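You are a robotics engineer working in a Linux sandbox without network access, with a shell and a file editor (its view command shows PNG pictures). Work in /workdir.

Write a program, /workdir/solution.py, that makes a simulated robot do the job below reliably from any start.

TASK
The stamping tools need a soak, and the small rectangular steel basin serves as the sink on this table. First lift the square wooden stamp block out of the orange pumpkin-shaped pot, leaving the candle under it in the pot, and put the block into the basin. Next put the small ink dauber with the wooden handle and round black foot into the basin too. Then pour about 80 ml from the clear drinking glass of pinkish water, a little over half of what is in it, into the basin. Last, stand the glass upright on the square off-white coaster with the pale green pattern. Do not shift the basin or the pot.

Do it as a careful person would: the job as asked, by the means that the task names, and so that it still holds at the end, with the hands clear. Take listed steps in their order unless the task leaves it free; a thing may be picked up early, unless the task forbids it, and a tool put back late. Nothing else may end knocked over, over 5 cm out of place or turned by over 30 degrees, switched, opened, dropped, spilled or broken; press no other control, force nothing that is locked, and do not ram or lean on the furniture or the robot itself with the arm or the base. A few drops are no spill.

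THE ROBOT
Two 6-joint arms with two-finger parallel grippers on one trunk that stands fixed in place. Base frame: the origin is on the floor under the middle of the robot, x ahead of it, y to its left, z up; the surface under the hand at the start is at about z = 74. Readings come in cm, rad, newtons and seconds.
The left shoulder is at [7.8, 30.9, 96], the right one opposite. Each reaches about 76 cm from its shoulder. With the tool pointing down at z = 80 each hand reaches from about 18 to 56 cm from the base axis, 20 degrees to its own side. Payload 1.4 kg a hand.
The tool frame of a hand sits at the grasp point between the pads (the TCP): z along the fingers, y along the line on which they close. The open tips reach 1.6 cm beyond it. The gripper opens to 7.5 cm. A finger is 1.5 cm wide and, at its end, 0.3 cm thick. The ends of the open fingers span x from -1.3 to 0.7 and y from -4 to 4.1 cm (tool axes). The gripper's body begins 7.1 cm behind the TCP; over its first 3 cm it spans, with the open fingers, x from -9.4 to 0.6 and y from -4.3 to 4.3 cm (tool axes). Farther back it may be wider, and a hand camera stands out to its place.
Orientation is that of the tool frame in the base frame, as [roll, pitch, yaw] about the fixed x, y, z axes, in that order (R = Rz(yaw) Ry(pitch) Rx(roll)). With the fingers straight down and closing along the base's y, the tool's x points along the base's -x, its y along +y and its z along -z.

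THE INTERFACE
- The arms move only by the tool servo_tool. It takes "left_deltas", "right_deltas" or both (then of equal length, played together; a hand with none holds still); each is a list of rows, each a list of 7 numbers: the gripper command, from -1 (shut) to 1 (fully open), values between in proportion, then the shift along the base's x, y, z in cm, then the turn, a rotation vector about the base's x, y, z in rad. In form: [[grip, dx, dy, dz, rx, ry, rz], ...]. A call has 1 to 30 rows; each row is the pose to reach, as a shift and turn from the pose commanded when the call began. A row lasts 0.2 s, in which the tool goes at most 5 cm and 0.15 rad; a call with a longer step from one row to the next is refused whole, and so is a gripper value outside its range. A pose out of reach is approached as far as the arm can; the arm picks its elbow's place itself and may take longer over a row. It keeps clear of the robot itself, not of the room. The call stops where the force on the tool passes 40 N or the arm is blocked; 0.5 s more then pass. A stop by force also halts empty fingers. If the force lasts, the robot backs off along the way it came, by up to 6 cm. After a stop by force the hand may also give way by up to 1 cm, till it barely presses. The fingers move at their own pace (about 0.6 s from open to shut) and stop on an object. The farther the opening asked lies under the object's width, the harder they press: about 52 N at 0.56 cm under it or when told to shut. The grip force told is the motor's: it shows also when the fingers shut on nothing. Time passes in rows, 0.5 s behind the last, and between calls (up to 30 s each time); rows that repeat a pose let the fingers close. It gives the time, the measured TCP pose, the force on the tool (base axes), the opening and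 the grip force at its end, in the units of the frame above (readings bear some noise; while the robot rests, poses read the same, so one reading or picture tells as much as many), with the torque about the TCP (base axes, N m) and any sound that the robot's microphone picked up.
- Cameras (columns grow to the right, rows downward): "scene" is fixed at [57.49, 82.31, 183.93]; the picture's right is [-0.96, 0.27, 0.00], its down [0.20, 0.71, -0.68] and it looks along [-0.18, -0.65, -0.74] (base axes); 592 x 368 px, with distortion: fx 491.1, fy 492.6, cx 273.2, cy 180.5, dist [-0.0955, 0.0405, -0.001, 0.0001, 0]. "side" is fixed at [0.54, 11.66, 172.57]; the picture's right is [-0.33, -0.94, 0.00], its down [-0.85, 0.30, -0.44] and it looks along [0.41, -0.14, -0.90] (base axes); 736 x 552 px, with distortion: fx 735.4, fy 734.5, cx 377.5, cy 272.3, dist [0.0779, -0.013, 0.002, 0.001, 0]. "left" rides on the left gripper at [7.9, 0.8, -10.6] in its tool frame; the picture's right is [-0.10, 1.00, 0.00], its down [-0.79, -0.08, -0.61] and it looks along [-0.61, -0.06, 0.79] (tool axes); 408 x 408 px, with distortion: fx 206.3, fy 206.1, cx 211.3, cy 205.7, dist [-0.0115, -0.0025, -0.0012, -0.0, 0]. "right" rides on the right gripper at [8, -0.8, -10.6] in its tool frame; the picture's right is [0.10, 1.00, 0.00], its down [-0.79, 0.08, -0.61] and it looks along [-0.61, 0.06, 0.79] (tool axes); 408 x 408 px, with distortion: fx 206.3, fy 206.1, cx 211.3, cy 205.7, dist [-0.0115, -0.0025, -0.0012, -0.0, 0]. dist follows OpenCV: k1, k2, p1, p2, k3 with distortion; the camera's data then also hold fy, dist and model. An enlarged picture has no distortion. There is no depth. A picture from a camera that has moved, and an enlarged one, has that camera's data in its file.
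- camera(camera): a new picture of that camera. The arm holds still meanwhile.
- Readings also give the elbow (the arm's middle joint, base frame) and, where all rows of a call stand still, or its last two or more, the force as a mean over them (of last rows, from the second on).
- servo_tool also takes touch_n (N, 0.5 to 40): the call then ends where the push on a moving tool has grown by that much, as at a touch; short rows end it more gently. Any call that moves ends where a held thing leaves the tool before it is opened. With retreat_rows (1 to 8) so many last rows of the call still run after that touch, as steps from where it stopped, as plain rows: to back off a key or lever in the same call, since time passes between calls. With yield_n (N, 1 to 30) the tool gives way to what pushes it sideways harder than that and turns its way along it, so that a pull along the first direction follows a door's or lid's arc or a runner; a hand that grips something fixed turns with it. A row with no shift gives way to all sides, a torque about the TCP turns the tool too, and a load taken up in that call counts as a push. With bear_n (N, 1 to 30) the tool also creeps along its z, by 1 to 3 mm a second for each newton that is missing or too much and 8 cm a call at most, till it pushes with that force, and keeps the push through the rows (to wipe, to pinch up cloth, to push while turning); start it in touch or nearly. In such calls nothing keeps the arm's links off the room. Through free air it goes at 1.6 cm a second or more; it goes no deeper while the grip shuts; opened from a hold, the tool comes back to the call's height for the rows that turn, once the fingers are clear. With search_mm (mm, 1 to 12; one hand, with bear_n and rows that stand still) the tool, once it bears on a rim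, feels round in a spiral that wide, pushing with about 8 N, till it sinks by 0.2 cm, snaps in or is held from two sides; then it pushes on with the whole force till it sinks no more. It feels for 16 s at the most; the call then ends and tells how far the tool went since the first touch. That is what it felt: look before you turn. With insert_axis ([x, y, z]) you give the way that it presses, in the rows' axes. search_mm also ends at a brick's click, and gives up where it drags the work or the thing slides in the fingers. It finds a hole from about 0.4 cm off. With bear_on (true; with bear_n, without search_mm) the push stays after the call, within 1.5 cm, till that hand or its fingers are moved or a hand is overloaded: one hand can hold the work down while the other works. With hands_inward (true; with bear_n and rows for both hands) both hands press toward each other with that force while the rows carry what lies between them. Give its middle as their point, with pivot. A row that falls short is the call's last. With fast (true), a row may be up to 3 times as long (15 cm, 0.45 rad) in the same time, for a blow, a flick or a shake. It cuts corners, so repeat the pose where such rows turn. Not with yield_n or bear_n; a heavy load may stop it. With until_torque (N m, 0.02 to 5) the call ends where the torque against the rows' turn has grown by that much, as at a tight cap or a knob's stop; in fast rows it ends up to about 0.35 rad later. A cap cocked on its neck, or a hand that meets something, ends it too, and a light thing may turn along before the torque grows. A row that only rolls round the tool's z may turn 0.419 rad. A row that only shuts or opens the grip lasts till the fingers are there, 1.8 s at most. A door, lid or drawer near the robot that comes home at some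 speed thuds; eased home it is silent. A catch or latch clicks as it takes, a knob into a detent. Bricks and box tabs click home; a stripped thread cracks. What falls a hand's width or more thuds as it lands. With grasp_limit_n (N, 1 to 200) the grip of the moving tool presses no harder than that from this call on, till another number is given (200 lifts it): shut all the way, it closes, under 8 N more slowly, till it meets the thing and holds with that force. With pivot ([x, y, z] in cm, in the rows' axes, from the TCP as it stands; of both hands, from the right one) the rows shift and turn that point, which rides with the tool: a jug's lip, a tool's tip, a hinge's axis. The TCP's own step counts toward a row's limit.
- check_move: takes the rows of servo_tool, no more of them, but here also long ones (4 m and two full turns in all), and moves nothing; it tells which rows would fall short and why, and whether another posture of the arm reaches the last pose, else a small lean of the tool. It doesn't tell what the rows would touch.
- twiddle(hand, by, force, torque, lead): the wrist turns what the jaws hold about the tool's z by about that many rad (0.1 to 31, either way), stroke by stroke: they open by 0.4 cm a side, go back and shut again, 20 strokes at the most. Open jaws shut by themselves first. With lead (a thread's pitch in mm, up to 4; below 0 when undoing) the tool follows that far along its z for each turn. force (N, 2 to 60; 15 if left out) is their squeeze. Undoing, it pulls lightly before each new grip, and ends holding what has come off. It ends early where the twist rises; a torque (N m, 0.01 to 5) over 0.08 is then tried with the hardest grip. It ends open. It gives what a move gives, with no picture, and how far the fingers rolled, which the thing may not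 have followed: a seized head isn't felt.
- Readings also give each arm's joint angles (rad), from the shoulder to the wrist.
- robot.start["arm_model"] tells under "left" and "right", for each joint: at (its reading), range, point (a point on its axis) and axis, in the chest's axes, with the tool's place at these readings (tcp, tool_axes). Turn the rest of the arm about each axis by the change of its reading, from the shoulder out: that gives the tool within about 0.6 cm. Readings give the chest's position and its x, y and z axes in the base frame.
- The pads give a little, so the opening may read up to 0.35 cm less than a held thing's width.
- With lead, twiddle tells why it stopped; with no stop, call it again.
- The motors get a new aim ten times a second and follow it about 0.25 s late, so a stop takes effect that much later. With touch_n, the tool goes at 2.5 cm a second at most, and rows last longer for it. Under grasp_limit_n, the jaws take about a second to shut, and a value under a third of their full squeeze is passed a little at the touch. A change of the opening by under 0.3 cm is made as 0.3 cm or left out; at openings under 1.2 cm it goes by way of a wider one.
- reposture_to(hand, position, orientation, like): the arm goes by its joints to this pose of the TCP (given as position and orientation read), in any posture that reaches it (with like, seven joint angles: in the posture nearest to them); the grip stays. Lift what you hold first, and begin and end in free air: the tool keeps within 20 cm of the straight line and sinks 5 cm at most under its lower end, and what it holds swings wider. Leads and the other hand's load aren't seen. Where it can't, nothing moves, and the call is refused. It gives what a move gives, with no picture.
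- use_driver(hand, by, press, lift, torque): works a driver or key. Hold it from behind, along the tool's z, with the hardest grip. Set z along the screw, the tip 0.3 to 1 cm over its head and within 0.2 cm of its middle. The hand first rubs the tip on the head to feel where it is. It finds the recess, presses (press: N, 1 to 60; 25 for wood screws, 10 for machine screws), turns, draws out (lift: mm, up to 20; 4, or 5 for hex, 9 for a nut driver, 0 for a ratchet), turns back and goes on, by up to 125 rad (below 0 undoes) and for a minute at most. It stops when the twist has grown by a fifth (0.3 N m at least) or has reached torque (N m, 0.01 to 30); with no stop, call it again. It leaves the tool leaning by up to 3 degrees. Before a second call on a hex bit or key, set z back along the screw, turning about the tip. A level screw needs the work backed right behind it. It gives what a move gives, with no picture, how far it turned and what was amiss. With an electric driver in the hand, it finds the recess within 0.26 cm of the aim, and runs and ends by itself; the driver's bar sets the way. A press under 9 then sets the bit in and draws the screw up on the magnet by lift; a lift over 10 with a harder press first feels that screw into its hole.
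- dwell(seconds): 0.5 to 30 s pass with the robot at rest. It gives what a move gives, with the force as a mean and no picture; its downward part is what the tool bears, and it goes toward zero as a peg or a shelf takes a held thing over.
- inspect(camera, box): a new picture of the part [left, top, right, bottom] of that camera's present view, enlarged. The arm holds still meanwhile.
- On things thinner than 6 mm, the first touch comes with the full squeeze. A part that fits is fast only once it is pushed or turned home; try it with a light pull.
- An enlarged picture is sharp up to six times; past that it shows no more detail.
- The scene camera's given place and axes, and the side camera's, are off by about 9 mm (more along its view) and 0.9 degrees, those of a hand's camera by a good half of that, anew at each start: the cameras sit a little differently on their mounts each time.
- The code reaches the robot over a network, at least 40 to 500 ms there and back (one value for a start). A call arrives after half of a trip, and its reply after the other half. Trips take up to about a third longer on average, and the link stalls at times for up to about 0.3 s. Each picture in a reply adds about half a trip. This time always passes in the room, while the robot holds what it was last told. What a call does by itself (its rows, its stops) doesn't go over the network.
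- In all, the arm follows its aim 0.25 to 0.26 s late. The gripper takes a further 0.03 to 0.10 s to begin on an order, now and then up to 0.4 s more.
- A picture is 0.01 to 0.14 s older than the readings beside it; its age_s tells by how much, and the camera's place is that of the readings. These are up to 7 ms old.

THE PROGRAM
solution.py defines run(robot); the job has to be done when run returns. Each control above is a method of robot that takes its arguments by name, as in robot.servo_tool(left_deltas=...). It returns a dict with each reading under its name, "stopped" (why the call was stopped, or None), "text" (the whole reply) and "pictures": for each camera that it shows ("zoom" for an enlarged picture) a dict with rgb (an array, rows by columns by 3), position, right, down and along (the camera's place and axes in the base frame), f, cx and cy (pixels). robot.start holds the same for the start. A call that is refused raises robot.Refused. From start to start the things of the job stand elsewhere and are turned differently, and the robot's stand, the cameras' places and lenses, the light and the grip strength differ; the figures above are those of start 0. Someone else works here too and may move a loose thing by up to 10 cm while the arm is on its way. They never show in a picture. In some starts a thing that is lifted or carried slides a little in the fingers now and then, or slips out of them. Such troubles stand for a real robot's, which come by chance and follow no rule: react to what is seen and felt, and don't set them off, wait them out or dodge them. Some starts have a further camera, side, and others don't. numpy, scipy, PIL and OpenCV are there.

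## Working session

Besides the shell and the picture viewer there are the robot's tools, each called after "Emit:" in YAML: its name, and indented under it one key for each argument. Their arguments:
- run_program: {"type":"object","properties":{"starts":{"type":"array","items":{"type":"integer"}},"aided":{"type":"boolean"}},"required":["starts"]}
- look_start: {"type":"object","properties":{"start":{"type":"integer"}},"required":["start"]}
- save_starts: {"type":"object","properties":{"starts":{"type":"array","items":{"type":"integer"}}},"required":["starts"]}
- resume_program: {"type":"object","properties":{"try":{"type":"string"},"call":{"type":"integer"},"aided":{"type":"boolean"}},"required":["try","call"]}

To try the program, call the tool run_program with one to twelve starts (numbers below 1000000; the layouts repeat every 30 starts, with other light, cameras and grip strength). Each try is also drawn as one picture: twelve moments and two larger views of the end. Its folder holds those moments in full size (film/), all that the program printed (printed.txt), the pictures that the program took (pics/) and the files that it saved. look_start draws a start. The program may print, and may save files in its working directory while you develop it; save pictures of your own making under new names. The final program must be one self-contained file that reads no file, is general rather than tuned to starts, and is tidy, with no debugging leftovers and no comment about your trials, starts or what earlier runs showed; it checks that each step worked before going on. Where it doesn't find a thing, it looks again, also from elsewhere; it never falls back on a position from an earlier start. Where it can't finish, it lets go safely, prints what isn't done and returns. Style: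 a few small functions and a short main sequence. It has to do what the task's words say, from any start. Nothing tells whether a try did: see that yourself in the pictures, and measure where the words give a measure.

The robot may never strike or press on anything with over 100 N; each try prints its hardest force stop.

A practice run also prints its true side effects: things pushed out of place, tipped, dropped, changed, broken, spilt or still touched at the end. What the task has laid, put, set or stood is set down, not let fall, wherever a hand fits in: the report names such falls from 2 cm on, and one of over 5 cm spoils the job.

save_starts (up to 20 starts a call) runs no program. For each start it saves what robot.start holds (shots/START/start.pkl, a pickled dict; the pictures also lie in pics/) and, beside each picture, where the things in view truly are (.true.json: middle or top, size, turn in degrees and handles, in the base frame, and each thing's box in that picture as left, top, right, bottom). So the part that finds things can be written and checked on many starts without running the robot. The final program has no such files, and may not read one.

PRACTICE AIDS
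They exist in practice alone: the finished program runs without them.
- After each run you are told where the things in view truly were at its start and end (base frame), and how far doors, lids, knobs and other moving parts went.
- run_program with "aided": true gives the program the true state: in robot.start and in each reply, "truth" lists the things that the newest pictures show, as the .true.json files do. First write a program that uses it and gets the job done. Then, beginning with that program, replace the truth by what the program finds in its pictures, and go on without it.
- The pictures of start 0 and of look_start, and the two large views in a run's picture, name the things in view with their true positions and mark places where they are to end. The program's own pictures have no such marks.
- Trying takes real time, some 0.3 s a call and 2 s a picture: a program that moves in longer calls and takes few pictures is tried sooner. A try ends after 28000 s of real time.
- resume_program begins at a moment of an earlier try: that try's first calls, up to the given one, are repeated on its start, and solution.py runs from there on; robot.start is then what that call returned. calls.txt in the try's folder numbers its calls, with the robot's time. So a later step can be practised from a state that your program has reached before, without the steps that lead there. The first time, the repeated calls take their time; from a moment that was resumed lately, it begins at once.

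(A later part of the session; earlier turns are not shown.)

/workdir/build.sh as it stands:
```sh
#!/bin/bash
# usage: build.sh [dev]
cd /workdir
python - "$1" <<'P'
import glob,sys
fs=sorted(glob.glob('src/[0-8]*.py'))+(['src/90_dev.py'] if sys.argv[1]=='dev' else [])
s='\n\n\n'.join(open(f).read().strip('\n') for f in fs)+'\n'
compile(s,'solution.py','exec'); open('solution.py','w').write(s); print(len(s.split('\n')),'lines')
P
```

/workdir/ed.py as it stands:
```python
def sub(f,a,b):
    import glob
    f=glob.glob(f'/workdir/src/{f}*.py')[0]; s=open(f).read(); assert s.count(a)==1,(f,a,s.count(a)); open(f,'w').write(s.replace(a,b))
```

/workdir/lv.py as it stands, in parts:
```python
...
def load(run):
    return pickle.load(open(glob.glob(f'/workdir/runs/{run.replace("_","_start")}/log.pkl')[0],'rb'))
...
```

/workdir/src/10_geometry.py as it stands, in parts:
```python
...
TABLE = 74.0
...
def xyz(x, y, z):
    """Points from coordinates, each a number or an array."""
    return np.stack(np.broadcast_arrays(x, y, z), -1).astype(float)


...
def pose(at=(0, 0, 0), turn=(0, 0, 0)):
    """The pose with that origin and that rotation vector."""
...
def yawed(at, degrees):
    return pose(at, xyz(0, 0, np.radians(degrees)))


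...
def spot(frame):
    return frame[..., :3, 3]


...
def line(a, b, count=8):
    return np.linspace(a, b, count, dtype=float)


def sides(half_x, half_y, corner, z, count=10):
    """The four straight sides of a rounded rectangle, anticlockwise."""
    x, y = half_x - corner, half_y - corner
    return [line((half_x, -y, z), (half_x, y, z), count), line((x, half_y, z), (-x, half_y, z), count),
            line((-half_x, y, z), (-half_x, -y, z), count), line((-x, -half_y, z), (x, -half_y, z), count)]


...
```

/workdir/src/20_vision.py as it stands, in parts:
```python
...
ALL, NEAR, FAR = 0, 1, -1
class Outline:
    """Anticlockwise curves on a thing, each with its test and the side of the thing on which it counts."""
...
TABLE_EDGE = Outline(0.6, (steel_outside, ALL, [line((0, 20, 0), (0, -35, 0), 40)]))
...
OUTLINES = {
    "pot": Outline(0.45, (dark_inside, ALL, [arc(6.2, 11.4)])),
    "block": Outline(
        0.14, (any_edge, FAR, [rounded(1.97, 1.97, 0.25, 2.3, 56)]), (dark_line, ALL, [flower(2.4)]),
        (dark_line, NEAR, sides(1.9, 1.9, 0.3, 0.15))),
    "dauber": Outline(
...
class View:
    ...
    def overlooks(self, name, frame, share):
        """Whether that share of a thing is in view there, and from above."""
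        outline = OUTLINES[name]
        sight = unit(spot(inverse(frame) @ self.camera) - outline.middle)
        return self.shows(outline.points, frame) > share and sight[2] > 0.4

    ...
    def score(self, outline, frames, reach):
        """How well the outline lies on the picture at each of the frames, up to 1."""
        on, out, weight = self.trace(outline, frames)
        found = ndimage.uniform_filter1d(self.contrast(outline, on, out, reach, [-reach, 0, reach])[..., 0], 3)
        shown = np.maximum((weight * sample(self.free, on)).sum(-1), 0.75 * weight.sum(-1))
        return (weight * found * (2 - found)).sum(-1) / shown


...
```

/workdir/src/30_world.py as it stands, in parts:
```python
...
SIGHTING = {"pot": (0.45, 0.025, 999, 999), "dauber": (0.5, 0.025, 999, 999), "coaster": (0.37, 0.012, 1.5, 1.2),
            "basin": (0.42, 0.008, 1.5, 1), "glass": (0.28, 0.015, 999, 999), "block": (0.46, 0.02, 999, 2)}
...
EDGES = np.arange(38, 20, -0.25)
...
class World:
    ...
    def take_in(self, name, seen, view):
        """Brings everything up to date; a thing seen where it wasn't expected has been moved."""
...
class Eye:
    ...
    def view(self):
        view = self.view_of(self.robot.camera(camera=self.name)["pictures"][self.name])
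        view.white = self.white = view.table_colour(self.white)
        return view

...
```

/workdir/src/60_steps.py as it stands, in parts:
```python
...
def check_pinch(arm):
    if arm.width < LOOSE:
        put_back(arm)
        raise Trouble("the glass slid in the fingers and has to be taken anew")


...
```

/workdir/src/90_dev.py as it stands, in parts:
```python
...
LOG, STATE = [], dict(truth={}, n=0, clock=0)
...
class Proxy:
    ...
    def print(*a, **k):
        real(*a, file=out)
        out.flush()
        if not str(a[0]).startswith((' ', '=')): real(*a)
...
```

```bash
cd /workdir && cp -r src src_old6 && python - <<'E'
from ed import sub
sub('40','''# The glass's curved wall holds the fingers the farther apart, the deeper they sit on it.
EMPTY, LOOSE = 0.12, 0.35
''','''# Fingers that are closer than this hold nothing.
EMPTY = 0.12
''')
sub('60','''def check_pinch(arm):
    if arm.width < LOOSE:
''','''def check_pinch(arm):
    """The glass's curved wall holds the fingers the farther apart, the deeper and the flatter they sit on it."""
    if arm.width < 0.27 + np.arccos(-arm.load[1][2, 2]) / 3.8:
''')
sub('20','''TABLE_EDGE = Outline(0.6, (steel_outside, ALL, [line((0, 20, 0), (0, -35, 0), 40)]))
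''','')
sub('20','''    "coaster": Outline(0.2, (cream_inside, ALL, sides(4.76, 4.76, 0.4, 0.5))),
''','''    "coaster": Outline(0.2, (cream_inside, ALL, sides(4.76, 4.76, 0.4, 0.5))),
    "edge": Outline(0.6, (steel_outside, ALL, [line((0, 20, 0), (0, -35, 0), 40)])),
''')
sub('30','''            "basin": (0.42, 0.008, 1.5, 1), "glass": (0.28, 0.015, 999, 999), "block": (0.46, 0.02, 999, 2)}''',
'''            "basin": (0.42, 0.008, 1.5, 1), "glass": (0.28, 0.015, 999, 999), "block": (0.46, 0.02, 999, 2),
            "edge": (0.4, 1, 999, 999)}''')
sub('30','''    """A Kalman filter over the poses of the things and over the errors of the hands and cameras."""''',
'''    """A Kalman filter over the poses of the things and the table's edge, and the errors of the hands and cameras."""''')
sub('30','''        self.edge, self.full, self.water = EDGES.min(), None, None
''','''        self.full = self.water = None
''')
sub('30','''    @property
    def clear(self):''','''    @property
    def things(self):
        return [name for name in self.at if name != "edge"]

    @property
    def edge(self):
        return spot(self.at["edge"])[0] if "edge" in self.at else EDGES.min()

    @property
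    def clear(self):''')
sub('30','''        for name in [name for name, frame in self.world.at.items() if view.overlooks(name, frame, 0.95)]:
            if name not in wanted:
''','''        for name in self.world.things:
            if name not in wanted and view.overlooks(name, self.world.at[name], 0.95):
''')
sub('30','''        scores = np.max([view.score(TABLE_EDGE, yawed(xyz(EDGES, 0, TABLE), yaw), 3) for yaw in yaws], 0)
        if found := scores.max() > 0.4:
            self.world.edge = EDGES[np.argmax(scores > 0.8 * scores.max())] - 0.3
''','''        scores = np.max([view.score(OUTLINES["edge"], yawed(xyz(EDGES, 0, TABLE), yaw), 3) for yaw in yaws], 0)
        if found := scores.max() > SIGHTING["edge"][0]:
            self.world.take_in("edge", pose((EDGES[np.argmax(scores > 0.8 * scores.max())] - 0.3, 0, TABLE)), view)
''')
sub('60','name = min(world.at, key=','name = min(world.things, key=')
sub('90',"at=dict(eye.world.at),","at=dict(eye.world.at), errors=dict(eye.world.errors),")
sub('90',"print('==', STATE['step'], 'cpu %.0f' % time.process_time())","print('==', STATE['step'], 'cpu %.0f' % time.process_time(), 'edge %.1f' % getattr(a[0], 'world', a[0]).edge)")
sub('90',"    print('end clock %.0f","    print('edge %.1f pot %.1f' % (spot(LOG[-1]['at']['edge'])[0], spot(LOG[-1]['at']['pot'])[0] - 13.7))\n    print('end clock %.0f")
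E
grep -n "world.at\b" src/*.py | grep -v "world.at\[" ; grep -n TABLE_EDGE src/*.py; ./build.sh dev
```

```text
src/30_world.py:169:        if name == "coaster" and "glass" in self.world.at:
src/30_world.py:190:        if name in world.at:
src/40_plan.py:32:    solids = [(name, 1, *size) for name, *size in SOLIDS if name in world.at and name not in (*skip, inside)]
src/60_steps.py:30:        eye.look(*(name for name in names if name not in world.at))
src/60_steps.py:31:        if all(name in world.at for name in names):
src/60_steps.py:33:    raise Trouble(f"not found: {', '.join(name for name in names if name not in world.at)}")
src/60_steps.py:38:    known = world.at.pop(name)
src/60_steps.py:42:        world.at.setdefault(name, known)
src/60_steps.py:59:        known, (cost, *poses) = dict(world.at), plan()
src/60_steps.py:69:            known, poses = dict(world.at), plan()[1:]
src/60_steps.py:110:    arm.origin = world.at.pop(name)
src/90_dev.py:70:    view.entry = dict(n=STATE['n'], eye=eye.name, picture=picture, camera=view.camera, mount=eye.mount, told=eye.told, at=dict(eye.world.at), errors=dict(eye.world.errors),
src/90_dev.py:83:    if name in world.at:
1570 lines
```

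Emit:
run_program:
  starts: [119,52,53,41,149]
  aided: true

```text
start 119: the program ran to its end; ended at 407 s after 216 calls; force stops 0; side effects: none; picture: runs/035_start119/film.png
truly, at the start (base frame, cm): flower rubber stamp middle [47.0, 25.0, 82.7], turned 0.0 degrees; cleaner tank middle [55.9, 3.5, 77.0], turned -134.0 degrees; ink dauber middle [35.7, -8.7, 77.5], turned -91.0 degrees; dye cup middle [66.3, -14.7, 78.6], turned -4.0 degrees; coaster blank middle [41.4, -19.8, 74.3], turned -142.0 degrees; pumpkin bowl middle [47.0, 25.0, 79.8], turned 0.0 degrees; pillar candle middle [47.0, 25.0, 78.0], turned 0.0 degrees
truly, at the end (base frame, cm): flower rubber stamp middle [51.1, 1.0, 77.0], turned -44.0 degrees; cleaner tank middle [55.9, 3.5, 77.0], turned -134.0 degrees; ink dauber middle [58.4, 4.8, 76.9], turned 3.0 degrees; dye cup middle [41.9, -19.5, 79.2], turned 5.0 degrees; coaster blank middle [41.4, -19.8, 74.3], turned -142.0 degrees; pumpkin bowl middle [47.0, 25.0, 79.8], turned 0.0 degrees; pillar candle middle [47.0, 25.0, 78.0], turned 0.0 degrees
truly, parts that move: right paper tower top drawer slides from 0 (shut) to 270 (open) mm: 0 at the start, 0 to 0 on the way, 0 at the end; left paper tower top drawer slides from 0 (shut) to 270 (open) mm: 0 at the start, 0 to 0 on the way, 0 at the end; left paper tower fifth drawer slides from 0 (shut) to 270 (open) mm: 0 at the start, 0 to 0 on the way, 0 at the end; right paper tower sixth drawer slides from 0 (shut) to 270 (open) mm: 0 at the start, 0 to 0 on the way, 0 at the end; right paper tower fifth drawer slides from 0 (shut) to 270 (open) mm: 0 at the start, 0 to 0 on the way, 0 at the end
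water 127 (1.04)
tilt 65.6 -> 66.5
water 58 (0.99)
tilt 69.1 -> 69.1
water 53 (0.80)
tilt 70.1 -> 70.0
water 42 (0.84)
Done, with 85 ml poured.
edge 34.2 pot 34.2
end clock 407 cpu 57 mem 320 widths [3.91, 2.18, 0.75, 0.58]

start 52: the program ran to its end; ended at 282 s after 190 calls; force stops 0; side effects: none; picture: runs/035_start52/film.png
truly, at the start (base frame, cm): flower rubber stamp middle [42.0, 20.0, 82.7], turned 0.0 degrees; cleaner tank middle [59.2, 2.6, 77.0], turned -90.0 degrees; ink dauber middle [35.1, 3.5, 77.5], turned 49.0 degrees; dye cup middle [57.8, -16.9, 78.6], turned -132.0 degrees; coaster blank middle [39.3, -21.7, 74.3], turned -127.0 degrees; pumpkin bowl middle [42.0, 20.0, 79.8], turned 0.0 degrees; pillar candle middle [42.0, 20.0, 78.0], turned 0.0 degrees; folder wallet middle [63.8, -1.2, 116.7], turned -90.0 degrees; stamp set middle [64.8, -27.4, 119.1], turned -90.0 degrees; note block middle [67.8, 7.0, 81.1], turned -90.0 degrees; left paper tower top drawer middle [45.8, 19.3, 60.2], slid to 0.0 (shut 0.0, open 27.0); right paper tower top drawer middle [45.7, -25.3, 61.2], slid to 0.0 (shut 0.0, open 27.0)
truly, at the end (base frame, cm): flower rubber stamp middle [58.7, 0.1, 76.8], turned 12.0 degrees; cleaner tank middle [59.2, 2.6, 77.0], turned -90.0 degrees; ink dauber middle [58.2, 6.2, 77.9], turned 93.0 degrees; dye cup middle [39.9, -21.7, 79.2], turned -122.0 degrees; coaster blank middle [39.3, -21.7, 74.3], turned -127.0 degrees; pumpkin bowl middle [42.0, 20.0, 79.8], turned 0.0 degrees; pillar candle middle [42.0, 20.0, 78.0], turned 0.0 degrees; stamp set middle [64.8, -40.2, 119.1], turned -90.0 degrees
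truly, parts that move: left paper tower top drawer slides from 0 (shut) to 270 (open) mm: 0 at the start, 0 to 0 on the way, 0 at the end; right paper tower top drawer slides from 0 (shut) to 270 (open) mm: 0 at the start, 0 to 0 on the way, 0 at the end; left paper tower fifth drawer slides from 0 (shut) to 270 (open) mm: 0 at the start, 0 to 0 on the way, 0 at the end; right paper tower sixth drawer slides from 0 (shut) to 270 (open) mm: 0 at the start, 0 to 0 on the way, 0 at the end; left paper tower fourth drawer slides from 0 (shut) to 270 (open) mm: 0 at the start, 0 to 0 on the way, 0 at the end; right paper tower fifth drawer slides from 0 (shut) to 270 (open) mm: 0 at the start, 0 to 0 on the way, 0 at the end
water 141 (1.19)
tilt 62.2 -> 62.3
water 83 (1.09)
tilt 66.9 -> 67.4
water 66 (1.08)
Done, with 75 ml poured.
edge 28.5 pot 28.5
end clock 282 cpu 58 mem 316 widths [3.91, 2.35, 2.23, 2.3, 2.23, 1.25, 1.2, 1.15]

start 53: the program ran to its end; ended at 382 s after 210 calls; force stops 0; side effects: none; picture: runs/035_start53/film.png
truly, at the start (base frame, cm): flower rubber stamp middle [42.0, 20.0, 82.7], turned 0.0 degrees; cleaner tank middle [35.5, 0.9, 77.0], turned -162.0 degrees; ink dauber middle [43.6, -9.7, 77.5], turned -125.0 degrees; dye cup middle [58.6, -31.1, 78.6], turned -27.0 degrees; coaster blank middle [36.1, -21.1, 74.3], turned 92.0 degrees; pumpkin bowl middle [42.0, 20.0, 79.8], turned 0.0 degrees; pillar candle middle [42.0, 20.0, 78.0], turned 0.0 degrees; folder wallet middle [63.8, -1.2, 116.7], turned -90.0 degrees; stamp set middle [64.8, -27.4, 119.1], turned -90.0 degrees; right paper tower top drawer middle [45.7, -25.3, 61.2], slid to 0.0 (shut 0.0, open 27.0)
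truly, at the end (base frame, cm): flower rubber stamp middle [32.9, 2.7, 76.9], turned -76.0 degrees; cleaner tank middle [35.5, 0.9, 77.0], turned -162.0 degrees; ink dauber middle [38.4, 3.0, 77.9], turned -132.0 degrees; dye cup middle [36.7, -21.0, 79.2], turned 26.0 degrees; coaster blank middle [36.1, -21.1, 74.3], turned 92.0 degrees; pumpkin bowl middle [42.0, 20.0, 79.8], turned 0.0 degrees; pillar candle middle [42.0, 20.0, 78.0], turned 0.0 degrees; stamp set middle [64.8, -40.2, 119.1], turned -90.0 degrees
truly, parts that move: right paper tower top drawer slides from 0 (shut) to 270 (open) mm: 0 at the start, 0 to 0 on the way, 0 at the end; left paper tower top drawer slides from 0 (shut) to 270 (open) mm: 0 at the start, 0 to 0 on the way, 0 at the end; left paper tower fifth drawer slides from 0 (shut) to 270 (open) mm: 0 at the start, 0 to 0 on the way, 0 at the end; right paper tower sixth drawer slides from 0 (shut) to 270 (open) mm: 0 at the start, 0 to 0 on the way, 0 at the end; right paper tower fifth drawer slides from 0 (shut) to 270 (open) mm: 0 at the start, 0 to 0 on the way, 0 at the end; stamping platform lid turns from 0 (shut) to 125 (open) degrees: -0 at the start, -0 to -0 on the way, -0 at the end
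water 132 (0.93)
Setback: the glass has swung in the fingers, so the pour is planned anew
water 136 (0.86)
tilt 63.3 -> 64.0
water 79 (0.86)
tilt 68.5 -> 68.8
water 57 (0.90)
Done, with 80 ml poured.
edge 29.3 pot 29.0
end clock 382 cpu 56 mem 318 widths [3.92, 2.24, 0.59, 0.49, 0.42]

start 41: the program ran to its end; ended at 286 s after 185 calls; force stops 0; side effects: none; picture: runs/035_start41/film.png
truly, at the start (base frame, cm): flower rubber stamp middle [42.0, 20.0, 82.7], turned 0.0 degrees; cleaner tank middle [48.4, 1.4, 77.0], turned 178.0 degrees; ink dauber middle [35.2, -8.6, 77.5], turned 108.0 degrees; dye cup middle [61.7, -11.8, 78.6], turned 104.0 degrees; coaster blank middle [46.8, -13.2, 74.3], turned -135.0 degrees; pumpkin bowl middle [42.0, 20.0, 79.8], turned 0.0 degrees; pillar candle middle [42.0, 20.0, 78.0], turned 0.0 degrees; folder wallet middle [63.8, -1.2, 116.7], turned -90.0 degrees; stamp set middle [64.8, -27.4, 119.1], turned -90.0 degrees; right paper tower top drawer middle [45.7, -25.3, 61.2], slid to 0.0 (shut 0.0, open 27.0)
truly, at the end (base frame, cm): flower rubber stamp middle [45.3, -0.7, 76.9], turned 10.0 degrees; cleaner tank middle [48.4, 1.4, 77.0], turned 178.0 degrees; ink dauber middle [51.3, 0.1, 77.9], turned 147.0 degrees; dye cup middle [47.3, -13.3, 79.2], turned 155.0 degrees; coaster blank middle [46.8, -13.2, 74.3], turned -135.0 degrees; pumpkin bowl middle [42.0, 20.0, 79.8], turned 0.0 degrees; pillar candle middle [42.0, 20.0, 78.0], turned 0.0 degrees; stamp set middle [64.8, -40.2, 119.1], turned -90.0 degrees
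truly, parts that move: right paper tower top drawer slides from 0 (shut) to 270 (open) mm: 0 at the start, 0 to 0 on the way, 0 at the end; left paper tower top drawer slides from 0 (shut) to 270 (open) mm: 0 at the start, 0 to 0 on the way, 0 at the end; left paper tower fifth drawer slides from 0 (shut) to 270 (open) mm: 0 at the start, 0 to 0 on the way, 0 at the end; right paper tower sixth drawer slides from 0 (shut) to 270 (open) mm: 0 at the start, 0 to 0 on the way, 0 at the end; right paper tower fifth drawer slides from 0 (shut) to 270 (open) mm: 0 at the start, 0 to 0 on the way, 0 at the end
water 143 (1.19)
tilt 61.8 -> 62.8
water 80 (1.20)
tilt 66.4 -> 66.8
water 63 (1.15)
Done, with 80 ml poured.
edge 28.3 pot 28.3
end clock 286 cpu 53 mem 316 widths [3.91, 2.16, 0.72, 0.62, 0.52]

start 149: the program ran to its end; ended at 322 s after 200 calls; force stops 0; side effects: none; picture: runs/035_start149/film.png
truly, at the start (base frame, cm): flower rubber stamp middle [47.0, 25.0, 82.7], turned 0.0 degrees; cleaner tank middle [55.9, 3.5, 77.0], turned -134.0 degrees; ink dauber middle [35.7, -8.7, 77.5], turned -91.0 degrees; dye cup middle [66.3, -14.7, 78.6], turned -4.0 degrees; coaster blank middle [41.4, -19.8, 74.3], turned -142.0 degrees; pumpkin bowl middle [47.0, 25.0, 79.8], turned 0.0 degrees; pillar candle middle [47.0, 25.0, 78.0], turned 0.0 degrees
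truly, at the end (base frame, cm): flower rubber stamp middle [51.6, 2.8, 76.9], turned 47.0 degrees; cleaner tank middle [55.9, 3.5, 77.0], turned -134.0 degrees; ink dauber middle [54.8, 1.9, 76.8], turned -33.0 degrees; dye cup middle [42.0, -19.9, 79.2], turned -28.0 degrees; coaster blank middle [41.5, -19.8, 74.3], turned -142.0 degrees; pumpkin bowl middle [47.0, 25.0, 79.8], turned 0.0 degrees; pillar candle middle [47.0, 25.0, 78.0], turned 0.0 degrees
truly, parts that move: left paper tower top drawer slides from 0 (shut) to 270 (open) mm: 0 at the start, 0 to 0 on the way, 0 at the end; left paper tower fifth drawer slides from 0 (shut) to 270 (open) mm: 0 at the start, 0 to 0 on the way, 0 at the end; right paper tower top drawer slides from 0 (shut) to 270 (open) mm: 0 at the start, 0 to 0 on the way, 0 at the end; right paper tower sixth drawer slides from 0 (shut) to 270 (open) mm: 0 at the start, 0 to 0 on the way, 0 at the end; right paper tower fifth drawer slides from 0 (shut) to 270 (open) mm: 0 at the start, 0 to 0 on the way, 0 at the end
water 133 (1.01)
tilt 64.0 -> 64.8
water 60 (1.00)
tilt 66.5 -> 66.4
water 55 (0.96)
Done, with 78 ml poured.
edge 34.3 pot 34.4
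end clock 322 cpu 58 mem 316 widths [3.91, 2.21, 0.78, 0.68]
```

```bash
cd /workdir && ./build.sh && awk 'length>120' solution.py | wc -l && python -m pyflakes solution.py 2>&1 | head; cp solution.py clean_036.py
```

```text
1396 lines
0
python3.13: No module named pyflakes
```

Emit:
run_program:
  starts: [600,601,602,603,604,605,606,607,608,609]

```text
start 600: the program ran to its end; ended at 283 s after 193 calls; force stops 0; side effects: none; picture: runs/036_start600/film.png
truly, at the start (base frame, cm): flower rubber stamp middle [42.0, 20.0, 82.7], turned 0.0 degrees; cleaner tank middle [47.1, -6.5, 77.0], turned -110.0 degrees; ink dauber middle [35.7, -0.9, 77.5], turned 146.0 degrees; dye cup middle [52.4, -21.5, 78.6], turned -3.0 degrees; coaster blank middle [33.8, -23.4, 74.3], turned 143.0 degrees; pumpkin bowl middle [42.0, 20.0, 79.8], turned 0.0 degrees; pillar candle middle [42.0, 20.0, 78.0], turned 0.0 degrees; folder wallet middle [63.8, -1.2, 116.7], turned -90.0 degrees; stamp set middle [64.8, -27.4, 119.1], turned -90.0 degrees; right paper tower top drawer middle [45.7, -25.3, 61.2], slid to 0.0 (shut 0.0, open 27.0)
truly, at the end (base frame, cm): flower rubber stamp middle [47.0, -3.9, 77.0], turned -23.0 degrees; cleaner tank middle [47.1, -6.5, 77.0], turned -110.0 degrees; ink dauber middle [47.5, -10.4, 77.9], turned 95.0 degrees; dye cup middle [34.0, -23.2, 79.2], turned -69.0 degrees; coaster blank middle [33.9, -23.4, 74.3], turned 143.0 degrees; pumpkin bowl middle [42.0, 20.0, 79.8], turned 0.0 degrees; pillar candle middle [42.0, 20.0, 78.0], turned 0.0 degrees; stamp set middle [64.8, -40.2, 119.1], turned -90.0 degrees
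truly, parts that move: right paper tower top drawer slides from 0 (shut) to 270 (open) mm: 0 at the start, 0 to 0 on the way, 0 at the end; left paper tower top drawer slides from 0 (shut) to 270 (open) mm: 0 at the start, 0 to 0 on the way, 0 at the end; left paper tower fifth drawer slides from 0 (shut) to 270 (open) mm: 0 at the start, 0 to 0 on the way, 0 at the end; right paper tower sixth drawer slides from 0 (shut) to 270 (open) mm: 0 at the start, 0 to 0 on the way, 0 at the end
Done, with 81 ml poured.

start 601: the program ran to its end; ended at 355 s after 236 calls; force stops 0; side effects: none; picture: runs/036_start601/film.png
truly, at the start (base frame, cm): flower rubber stamp middle [42.0, 20.0, 82.7], turned 0.0 degrees; cleaner tank middle [50.0, 0.0, 77.0], turned 0.0 degrees; ink dauber middle [49.0, -8.6, 77.5], turned -46.0 degrees; dye cup middle [50.6, -25.8, 78.6], turned -131.0 degrees; coaster blank middle [38.7, -23.2, 74.3], turned -86.0 degrees; pumpkin bowl middle [42.0, 20.0, 79.8], turned 0.0 degrees; pillar candle middle [42.0, 20.0, 78.0], turned 0.0 degrees; folder wallet middle [63.8, -1.2, 116.7], turned -90.0 degrees; stamp set middle [64.8, -27.4, 119.1], turned -90.0 degrees; right paper tower top drawer middle [45.7, -25.3, 61.2], slid to 0.0 (shut 0.0, open 27.0)
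truly, at the end (base frame, cm): flower rubber stamp middle [46.5, -1.5, 76.9], turned 2.0 degrees; cleaner tank middle [50.0, 0.0, 77.0], turned 0.0 degrees; ink dauber middle [52.5, 1.2, 77.9], turned -100.0 degrees; dye cup middle [38.8, -23.3, 79.2], turned -106.0 degrees; coaster blank middle [38.7, -23.2, 74.3], turned -86.0 degrees; pumpkin bowl middle [42.0, 20.0, 79.8], turned 0.0 degrees; pillar candle middle [42.0, 20.0, 78.0], turned 0.0 degrees; stamp set middle [64.8, -40.2, 119.1], turned -90.0 degrees; stamp set middle [64.8, -27.4, 119.1], turned -90.0 degrees
truly, parts that move: right paper tower top drawer slides from 0 (shut) to 270 (open) mm: 0 at the start, 0 to 0 on the way, 0 at the end; left paper tower top drawer slides from 0 (shut) to 270 (open) mm: 0 at the start, 0 to 0 on the way, 0 at the end; left paper tower fifth drawer slides from 0 (shut) to 270 (open) mm: 0 at the start, 0 to 0 on the way, 0 at the end; left paper tower fourth drawer slides from 0 (shut) to 270 (open) mm: 0 at the start, 0 to 0 on the way, 0 at the end; right paper tower sixth drawer slides from 0 (shut) to 270 (open) mm: 0 at the start, 0 to 0 on the way, 0 at the end; stamping platform lid turns from 0 (shut) to 125 (open) degrees: -0 at the start, -0 to -0 on the way, -0 at the end
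Setback: the glass slid in the fingers and has to be taken anew
Done, with 81 ml poured.

start 602: the program ran to its end; ended at 371 s after 205 calls; force stops 0; side effects: none; picture: runs/036_start602/film.png
truly, at the start (base frame, cm): flower rubber stamp middle [47.0, 25.0, 82.7], turned 0.0 degrees; cleaner tank middle [59.5, 1.0, 77.0], turned -98.0 degrees; ink dauber middle [41.3, -4.4, 77.5], turned 53.0 degrees; dye cup middle [67.5, -23.8, 78.6], turned 46.0 degrees; coaster blank middle [49.1, -19.7, 74.3], turned -7.0 degrees; pumpkin bowl middle [47.0, 25.0, 79.8], turned 0.0 degrees; pillar candle middle [47.0, 25.0, 78.0], turned 0.0 degrees
truly, at the end (base frame, cm): flower rubber stamp middle [58.2, 2.2, 76.9], turned 72.0 degrees; cleaner tank middle [59.5, 1.0, 77.0], turned -98.0 degrees; ink dauber middle [57.6, -2.5, 77.9], turned 22.0 degrees; dye cup middle [49.7, -19.7, 79.2], turned 60.0 degrees; coaster blank middle [49.1, -19.7, 74.3], turned -7.0 degrees; pumpkin bowl middle [47.0, 25.0, 79.8], turned 0.0 degrees; pillar candle middle [47.0, 25.0, 78.0], turned 0.0 degrees
truly, parts that move: left paper tower top drawer slides from 0 (shut) to 270 (open) mm: 0 at the start, 0 to 0 on the way, 0 at the end; left paper tower fifth drawer slides from 0 (shut) to 270 (open) mm: 0 at the start, 0 to 0 on the way, 0 at the end; right paper tower top drawer slides from 0 (shut) to 270 (open) mm: 0 at the start, 0 to 0 on the way, 0 at the end; right paper tower sixth drawer slides from 0 (shut) to 270 (open) mm: 0 at the start, 0 to 0 on the way, 0 at the end; right paper tower fifth drawer slides from 0 (shut) to 270 (open) mm: 0 at the start, 0 to 0 on the way, 0 at the end; stamping platform lid turns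 from 0 (shut) to 125 (open) degrees: -0 at the start, -0 to -0 on the way, -0 at the end
Done, with 81 ml poured.

start 603: the program ran to its end; ended at 319 s after 190 calls; force stops 0; side effects: none; picture: runs/036_start603/film.png
truly, at the start (base frame, cm): flower rubber stamp middle [42.0, 15.0, 82.7], turned 0.0 degrees; cleaner tank middle [47.6, -7.7, 77.0], turned -110.0 degrees; ink dauber middle [32.5, -14.4, 77.5], turned 1.0 degrees; dye cup middle [56.3, -28.5, 78.6], turned -158.0 degrees; coaster blank middle [32.2, -28.3, 74.3], turned -89.0 degrees; pumpkin bowl middle [42.0, 15.0, 79.8], turned 0.0 degrees; pillar candle middle [42.0, 15.0, 78.0], turned 0.0 degrees; stamp set middle [64.8, -32.4, 119.1], turned -90.0 degrees; folder wallet middle [63.8, -6.2, 116.7], turned -90.0 degrees; stamp set middle [64.8, -45.2, 119.1], turned -90.0 degrees; right paper tower top drawer middle [45.7, -30.3, 61.2], slid to 0.0 (shut 0.0, open 27.0)
truly, at the end (base frame, cm): flower rubber stamp middle [47.5, -2.6, 77.0], turned -28.0 degrees; cleaner tank middle [47.6, -7.7, 77.0], turned -110.0 degrees; ink dauber middle [45.2, -10.5, 77.9], turned -40.0 degrees; dye cup middle [32.7, -28.2, 79.2], turned 124.0 degrees; coaster blank middle [32.2, -28.3, 74.3], turned -89.0 degrees; pumpkin bowl middle [42.0, 15.0, 79.8], turned 0.0 degrees; pillar candle middle [42.0, 15.0, 78.0], turned 0.0 degrees; stamp set middle [64.8, -45.2, 119.1], turned -90.0 degrees; stamp set middle [64.8, -32.4, 119.1], turned -90.0 degrees
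truly, parts that move: right paper tower top drawer slides from 0 (shut) to 270 (open) mm: 0 at the start, 0 to 0 on the way, 0 at the end; left paper tower top drawer slides from 0 (shut) to 270 (open) mm: 0 at the start, 0 to 0 on the way, 0 at the end; left paper tower fifth drawer slides from 0 (shut) to 270 (open) mm: 0 at the start, 0 to 0 on the way, 0 at the end; right paper tower sixth drawer slides from 0 (shut) to 270 (open) mm: 0 at the start, 0 to 0 on the way, 0 at the end; right paper tower fifth drawer slides from 0 (shut) to 270 (open) mm: 0 at the start, 0 to 0 on the way, 0 at the end
Done, with 82 ml poured.

start 604: the program ran to its end; ended at 401 s after 257 calls; force stops 0; side effects: none; picture: runs/036_start604/film.png
truly, at the start (base frame, cm): flower rubber stamp middle [42.0, 20.0, 82.7], turned 0.0 degrees; cleaner tank middle [55.8, 1.3, 77.0], turned -108.0 degrees; ink dauber middle [39.0, -3.4, 77.5], turned -79.0 degrees; dye cup middle [61.0, -19.4, 78.6], turned -28.0 degrees; coaster blank middle [39.8, -27.2, 74.3], turned -135.0 degrees; pumpkin bowl middle [42.0, 20.0, 79.8], turned 0.0 degrees; pillar candle middle [42.0, 20.0, 78.0], turned 0.0 degrees; folder wallet middle [63.8, -1.2, 116.7], turned -90.0 degrees; stamp set middle [64.8, -27.4, 119.1], turned -90.0 degrees; right paper tower top drawer middle [45.7, -25.3, 61.2], slid to 0.0 (shut 0.0, open 27.0)
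truly, at the end (base frame, cm): flower rubber stamp middle [52.5, -0.8, 76.9], turned -19.0 degrees; cleaner tank middle [55.8, 1.3, 77.0], turned -108.0 degrees; ink dauber middle [55.7, 5.2, 77.9], turned -30.0 degrees; dye cup middle [40.2, -26.9, 79.2], turned -97.0 degrees; coaster blank middle [39.8, -27.2, 74.3], turned -135.0 degrees; pumpkin bowl middle [42.0, 20.0, 79.8], turned 0.0 degrees; pillar candle middle [42.0, 20.0, 78.0], turned 0.0 degrees; stamp set middle [64.8, -27.4, 119.1], turned -90.0 degrees
truly, parts that move: right paper tower top drawer slides from 0 (shut) to 270 (open) mm: 0 at the start, 0 to 0 on the way, 0 at the end; left paper tower top drawer slides from 0 (shut) to 270 (open) mm: 0 at the start, 0 to 0 on the way, 0 at the end; left paper tower fifth drawer slides from 0 (shut) to 270 (open) mm: 0 at the start, 0 to 0 on the way, 0 at the end; right paper tower sixth drawer slides from 0 (shut) to 270 (open) mm: 0 at the start, 0 to 0 on the way, 0 at the end; stamping platform lid turns from 0 (shut) to 125 (open) degrees: -0 at the start, -0 to -0 on the way, -0 at the end
Done, with 76 ml poured.

start 605: the program ran to its end; ended at 307 s after 188 calls; force stops 0; side effects: none; picture: runs/036_start605/film.png
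truly, at the start (base frame, cm): flower rubber stamp middle [42.0, 15.0, 82.7], turned 0.0 degrees; cleaner tank middle [50.0, -5.7, 77.0], turned 10.0 degrees; ink dauber middle [44.9, -15.6, 77.5], turned -95.0 degrees; dye cup middle [50.4, -30.1, 78.6], turned 155.0 degrees; coaster blank middle [33.9, -16.7, 74.3], turned 90.0 degrees; stamp set middle [64.8, -32.4, 119.1], turned -90.0 degrees; pumpkin bowl middle [42.0, 15.0, 79.8], turned 0.0 degrees; pillar candle middle [42.0, 15.0, 78.0], turned 0.0 degrees; folder wallet middle [63.8, -6.2, 116.7], turned -90.0 degrees; stamp set middle [64.8, -45.2, 119.1], turned -90.0 degrees; right paper tower top drawer middle [45.7, -30.3, 61.2], slid to 0.0 (shut 0.0, open 27.0)
truly, at the end (base frame, cm): flower rubber stamp middle [46.6, -7.0, 76.9], turned -37.0 degrees; cleaner tank middle [50.0, -5.7, 77.0], turned 10.0 degrees; ink dauber middle [52.4, -4.1, 77.9], turned -134.0 degrees; dye cup middle [34.2, -16.3, 79.2], turned -154.0 degrees; coaster blank middle [34.0, -16.6, 74.3], turned 90.0 degrees; pumpkin bowl middle [42.0, 15.0, 79.8], turned 0.0 degrees; pillar candle middle [42.0, 15.0, 78.0], turned 0.0 degrees
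truly, parts that move: right paper tower top drawer slides from 0 (shut) to 270 (open) mm: 0 at the start, 0 to 0 on the way, 0 at the end; left paper tower top drawer slides from 0 (shut) to 270 (open) mm: 0 at the start, 0 to 0 on the way, 0 at the end; left paper tower fifth drawer slides from 0 (shut) to 270 (open) mm: 0 at the start, 0 to 0 on the way, 0 at the end; left paper tower fourth drawer slides from 0 (shut) to 270 (open) mm: 0 at the start, 0 to 0 on the way, 0 at the end; right paper tower sixth drawer slides from 0 (shut) to 270 (open) mm: 0 at the start, 0 to 0 on the way, 0 at the end; stamping platform lid turns from 0 (shut) to 125 (open) degrees: -0 at the start, -0 to -0 on the way, -0 at the end
Done, with 80 ml poured.

start 606: the program ran to its end; ended at 318 s after 189 calls; force stops 0; side effects: none; picture: runs/036_start606/film.png
truly, at the start (base frame, cm): flower rubber stamp middle [42.0, 15.0, 82.7], turned 0.0 degrees; cleaner tank middle [56.4, -9.2, 77.0], turned -65.0 degrees; ink dauber middle [39.5, -8.3, 77.5], turned -178.0 degrees; dye cup middle [55.2, -29.1, 78.6], turned 31.0 degrees; coaster blank middle [37.2, -20.2, 74.3], turned 125.0 degrees; pumpkin bowl middle [42.0, 15.0, 79.8], turned 0.0 degrees; pillar candle middle [42.0, 15.0, 78.0], turned 0.0 degrees; folder wallet middle [63.8, -6.2, 116.7], turned -90.0 degrees
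truly, at the end (base frame, cm): flower rubber stamp middle [56.2, -5.8, 76.9], turned -79.0 degrees; cleaner tank middle [56.4, -9.2, 77.0], turned -64.0 degrees; ink dauber middle [56.7, -13.3, 77.9], turned 168.0 degrees; dye cup middle [37.5, -20.3, 79.2], turned 24.0 degrees; coaster blank middle [37.3, -20.2, 74.3], turned 125.0 degrees; pumpkin bowl middle [42.0, 15.0, 79.8], turned 0.0 degrees; pillar candle middle [42.0, 15.0, 78.0], turned 0.0 degrees; stamp set middle [64.8, -45.2, 119.1], turned -90.0 degrees; stamp set middle [64.8, -32.4, 119.1], turned -90.0 degrees
truly, parts that move: left paper tower top drawer slides from 0 (shut) to 270 (open) mm: 0 at the start, 0 to 0 on the way, 0 at the end; left paper tower fifth drawer slides from 0 (shut) to 270 (open) mm: 0 at the start, 0 to 0 on the way, 0 at the end; right paper tower top drawer slides from 0 (shut) to 270 (open) mm: 0 at the start, 0 to 0 on the way, 0 at the end; right paper tower sixth drawer slides from 0 (shut) to 270 (open) mm: 0 at the start, 0 to 0 on the way, 0 at the end; right paper tower fifth drawer slides from 0 (shut) to 270 (open) mm: 0 at the start, 0 to 0 on the way, 0 at the end
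Done, with 84 ml poured.

start 607: the program ran to its end; ended at 281 s after 190 calls; force stops 0; side effects: none; picture: runs/036_start607/film.png
truly, at the start (base frame, cm): flower rubber stamp middle [42.0, 15.0, 82.7], turned 0.0 degrees; cleaner tank middle [52.7, -6.7, 77.0], turned 105.0 degrees; ink dauber middle [41.3, -14.6, 77.5], turned 165.0 degrees; dye cup middle [59.7, -35.2, 78.6], turned 14.0 degrees; coaster blank middle [40.1, -25.5, 74.3], turned -64.0 degrees; pumpkin bowl middle [42.0, 15.0, 79.8], turned 0.0 degrees; pillar candle middle [42.0, 15.0, 78.0], turned 0.0 degrees; folder wallet middle [63.8, -6.2, 116.7], turned -90.0 degrees; stamp set middle [64.8, -32.4, 119.1], turned -90.0 degrees
truly, at the end (base frame, cm): flower rubber stamp middle [51.6, -4.8, 76.9], turned 2.0 degrees; cleaner tank middle [52.7, -6.7, 77.0], turned 105.0 degrees; ink dauber middle [52.3, -10.9, 77.9], turned 159.0 degrees; dye cup middle [41.1, -25.3, 79.2], turned -32.0 degrees; coaster blank middle [40.1, -25.5, 74.3], turned -64.0 degrees; pumpkin bowl middle [42.0, 15.0, 79.8], turned 0.0 degrees; pillar candle middle [42.0, 15.0, 78.0], turned 0.0 degrees; stamp set middle [64.8, -45.2, 119.1], turned -90.0 degrees; stamp set middle [64.8, -32.4, 119.1], turned -90.0 degrees
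truly, parts that move: left paper tower top drawer slides from 0 (shut) to 270 (open) mm: 0 at the start, 0 to 0 on the way, 0 at the end; left paper tower fifth drawer slides from 0 (shut) to 270 (open) mm: 0 at the start, 0 to 0 on the way, 0 at the end; left paper tower fourth drawer slides from 0 (shut) to 270 (open) mm: 0 at the start, 0 to 0 on the way, 0 at the end; right paper tower top drawer slides from 0 (shut) to 270 (open) mm: 0 at the start, 0 to 0 on the way, 0 at the end; right paper tower sixth drawer slides from 0 (shut) to 270 (open) mm: 0 at the start, 0 to 0 on the way, 0 at the end; stamping platform lid turns from 0 (shut) to 125 (open) degrees: -0 at the start, -0 to -0 on the way, -0 at the end
Done, with 81 ml poured.

start 608: the program ran to its end; ended at 313 s after 194 calls; force stops 0; side effects: none; picture: runs/036_start608/film.png
truly, at the start (base frame, cm): flower rubber stamp middle [42.0, 15.0, 82.7], turned 0.0 degrees; cleaner tank middle [58.0, -8.7, 77.0], turned -87.0 degrees; ink dauber middle [46.6, -13.7, 77.5], turned 129.0 degrees; dye cup middle [51.5, -35.8, 78.6], turned 58.0 degrees; coaster blank middle [34.9, -37.4, 74.3], turned 90.0 degrees; pumpkin bowl middle [42.0, 15.0, 79.8], turned 0.0 degrees; pillar candle middle [42.0, 15.0, 78.0], turned 0.0 degrees; stamp set middle [64.8, -32.4, 119.1], turned -90.0 degrees; folder wallet middle [63.8, -6.2, 116.7], turned -90.0 degrees; paper pad middle [44.9, -30.4, 61.6], turned -90.0 degrees; right paper tower top drawer middle [45.7, -30.3, 61.2], slid to 0.0 (shut 0.0, open 27.0); stamp set middle [64.8, -45.2, 119.1], turned -90.0 degrees; stamp set middle [69.7, 35.4, 121.4], turned -90.0 degrees
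truly, at the end (base frame, cm): flower rubber stamp middle [56.3, -6.1, 76.9], turned -76.0 degrees; cleaner tank middle [58.0, -8.7, 77.0], turned -87.0 degrees; ink dauber middle [57.0, -12.0, 77.9], turned 120.0 degrees; dye cup middle [35.4, -37.5, 79.2], turned 10.0 degrees; coaster blank middle [35.2, -37.6, 74.3], turned 90.0 degrees; pumpkin bowl middle [42.0, 15.0, 79.8], turned 0.0 degrees; pillar candle middle [42.0, 15.0, 78.0], turned 0.0 degrees; stamp set middle [64.8, -45.2, 119.1], turned -90.0 degrees; stamp set middle [64.8, -32.4, 119.1], turned -90.0 degrees
truly, parts that move: right paper tower top drawer slides from 0 (shut) to 270 (open) mm: 0 at the start, 0 to 0 on the way, 0 at the end; left paper tower top drawer slides from 0 (shut) to 270 (open) mm: 0 at the start, 0 to 0 on the way, 0 at the end; left paper tower fifth drawer slides from 0 (shut) to 270 (open) mm: 0 at the start, 0 to 0 on the way, 0 at the end; right paper tower sixth drawer slides from 0 (shut) to 270 (open) mm: 0 at the start, 0 to 0 on the way, 0 at the end; stamping platform lid turns from 0 (shut) to 125 (open) degrees: -0 at the start, -0 to -0 on the way, -0 at the end; right paper tower fifth drawer slides from 0 (shut) to 270 (open) mm: 0 at the start, 0 to 0 on the way, 0 at the end
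Done, with 77 ml poured.

start 609: the program ran to its end; ended at 342 s after 187 calls; force stops 0; side effects: none; picture: runs/036_start609/film.png
truly, at the start (base frame, cm): flower rubber stamp middle [42.0, 20.0, 82.7], turned 0.0 degrees; cleaner tank middle [53.1, -5.0, 77.0], turned 68.0 degrees; ink dauber middle [32.3, -11.7, 77.5], turned -14.0 degrees; dye cup middle [56.0, -21.5, 78.6], turned -61.0 degrees; coaster blank middle [37.1, -29.7, 74.3], turned 161.0 degrees; pumpkin bowl middle [42.0, 20.0, 79.8], turned 0.0 degrees; pillar candle middle [42.0, 20.0, 78.0], turned 0.0 degrees; folder wallet middle [63.8, -1.2, 116.7], turned -90.0 degrees; stamp set middle [64.8, -27.4, 119.1], turned -90.0 degrees; right paper tower top drawer middle [45.7, -25.3, 61.2], slid to 0.0 (shut 0.0, open 27.0)
truly, at the end (base frame, cm): flower rubber stamp middle [51.0, -3.3, 76.9], turned -23.0 degrees; cleaner tank middle [53.1, -5.0, 77.0], turned 68.0 degrees; ink dauber middle [50.7, -7.7, 77.9], turned -57.0 degrees; dye cup middle [37.4, -29.6, 79.2], turned -165.0 degrees; coaster blank middle [37.1, -29.7, 74.3], turned 161.0 degrees; pumpkin bowl middle [42.0, 20.0, 79.8], turned 0.0 degrees; pillar candle middle [42.0, 20.0, 78.0], turned 0.0 degrees; stamp set middle [64.8, -40.2, 119.1], turned -90.0 degrees
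truly, parts that move: right paper tower top drawer slides from 0 (shut) to 270 (open) mm: 0 at the start, 0 to 0 on the way, 0 at the end; left paper tower top drawer slides from 0 (shut) to 270 (open) mm: 0 at the start, 0 to 0 on the way, 0 at the end; left paper tower fifth drawer slides from 0 (shut) to 270 (open) mm: 0 at the start, 0 to 0 on the way, 0 at the end; right paper tower sixth drawer slides from 0 (shut) to 270 (open) mm: 0 at the start, 0 to 0 on the way, 0 at the end; stamping platform lid turns from 0 (shut) to 125 (open) degrees: -0 at the start, -0 to -0 on the way, -0 at the end
Done, with 81 ml poured.
```

View /workdir/runs/036_start601/film.png

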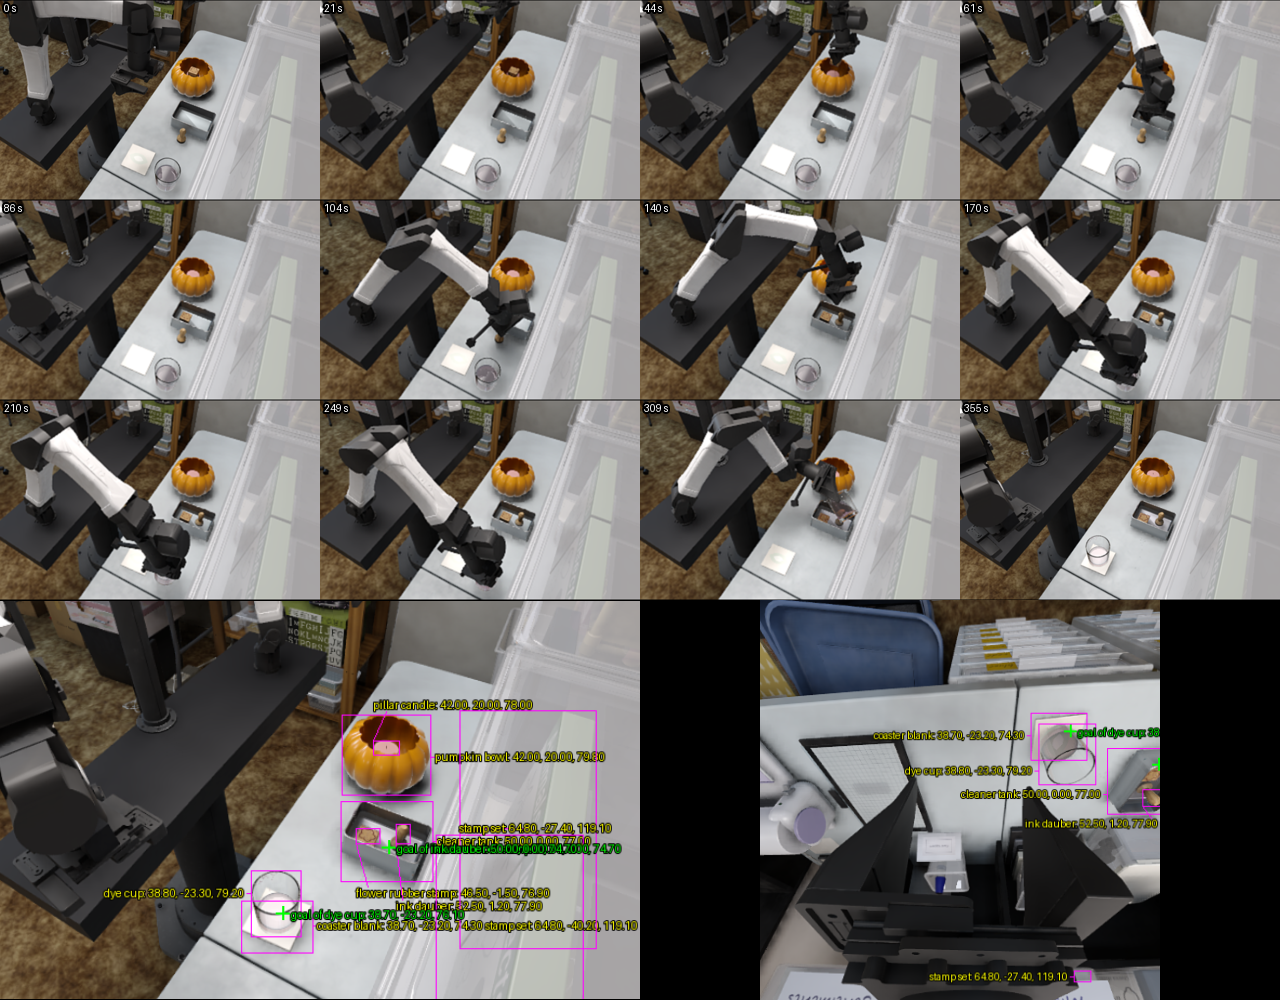

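```bash
cd /workdir && ls runs/036_start601 runs/036_start601/film; ls runs/036_start601/pics | tail -12; ls *.py | tr '\n' ' '; tail -5 runs/036_start601/calls.txt | cut -c1-200
```

```text
runs/036_start601:
calls.txt
film
film.png
pics
printed.txt
solution.py

runs/036_start601/film:
00_0s.png
01_21s.png
02_44s.png
03_61s.png
04_86s.png
05_104s.png
06_140s.png
07_170s.png
08_210s.png
09_249s.png
10_309s.png
11_355s.png
252_right.json
252_right.png
254_right.json
254_right.png
255_zoom.json
255_zoom.png
269_right.json
269_right.png
270_zoom.json
270_zoom.png
272_right.json
272_right.png
a1.py a2.py a3.py a4.py a5.py a6.py b1.py b2.py b3.py b4.py b5.py b6.py b7.py base.py c1.py clean_026.py clean_036.py d1.py d2.py d3.py d4.py dev.py e1.py e2.py e3.py e4.py ed.py f1.py f2.py f3.py f4.py f5.py f6.py f7.py f8.py f9.py g1.py g2.py g3.py g4.py g5.py g6.py h1.py h2.py h3.py h4.py h5.py h6.py i1.py i2.py i3.py i4.py i5.py i6.py i7.py i8.py i9.py kin.py lv.py mont.py p1.py show.py solution.py tab.py 232 349.2 s camera
233 350.4 s inspect
234 351.9 s dwell
235 352.0 s camera
236 355.0 s servo_tool
```

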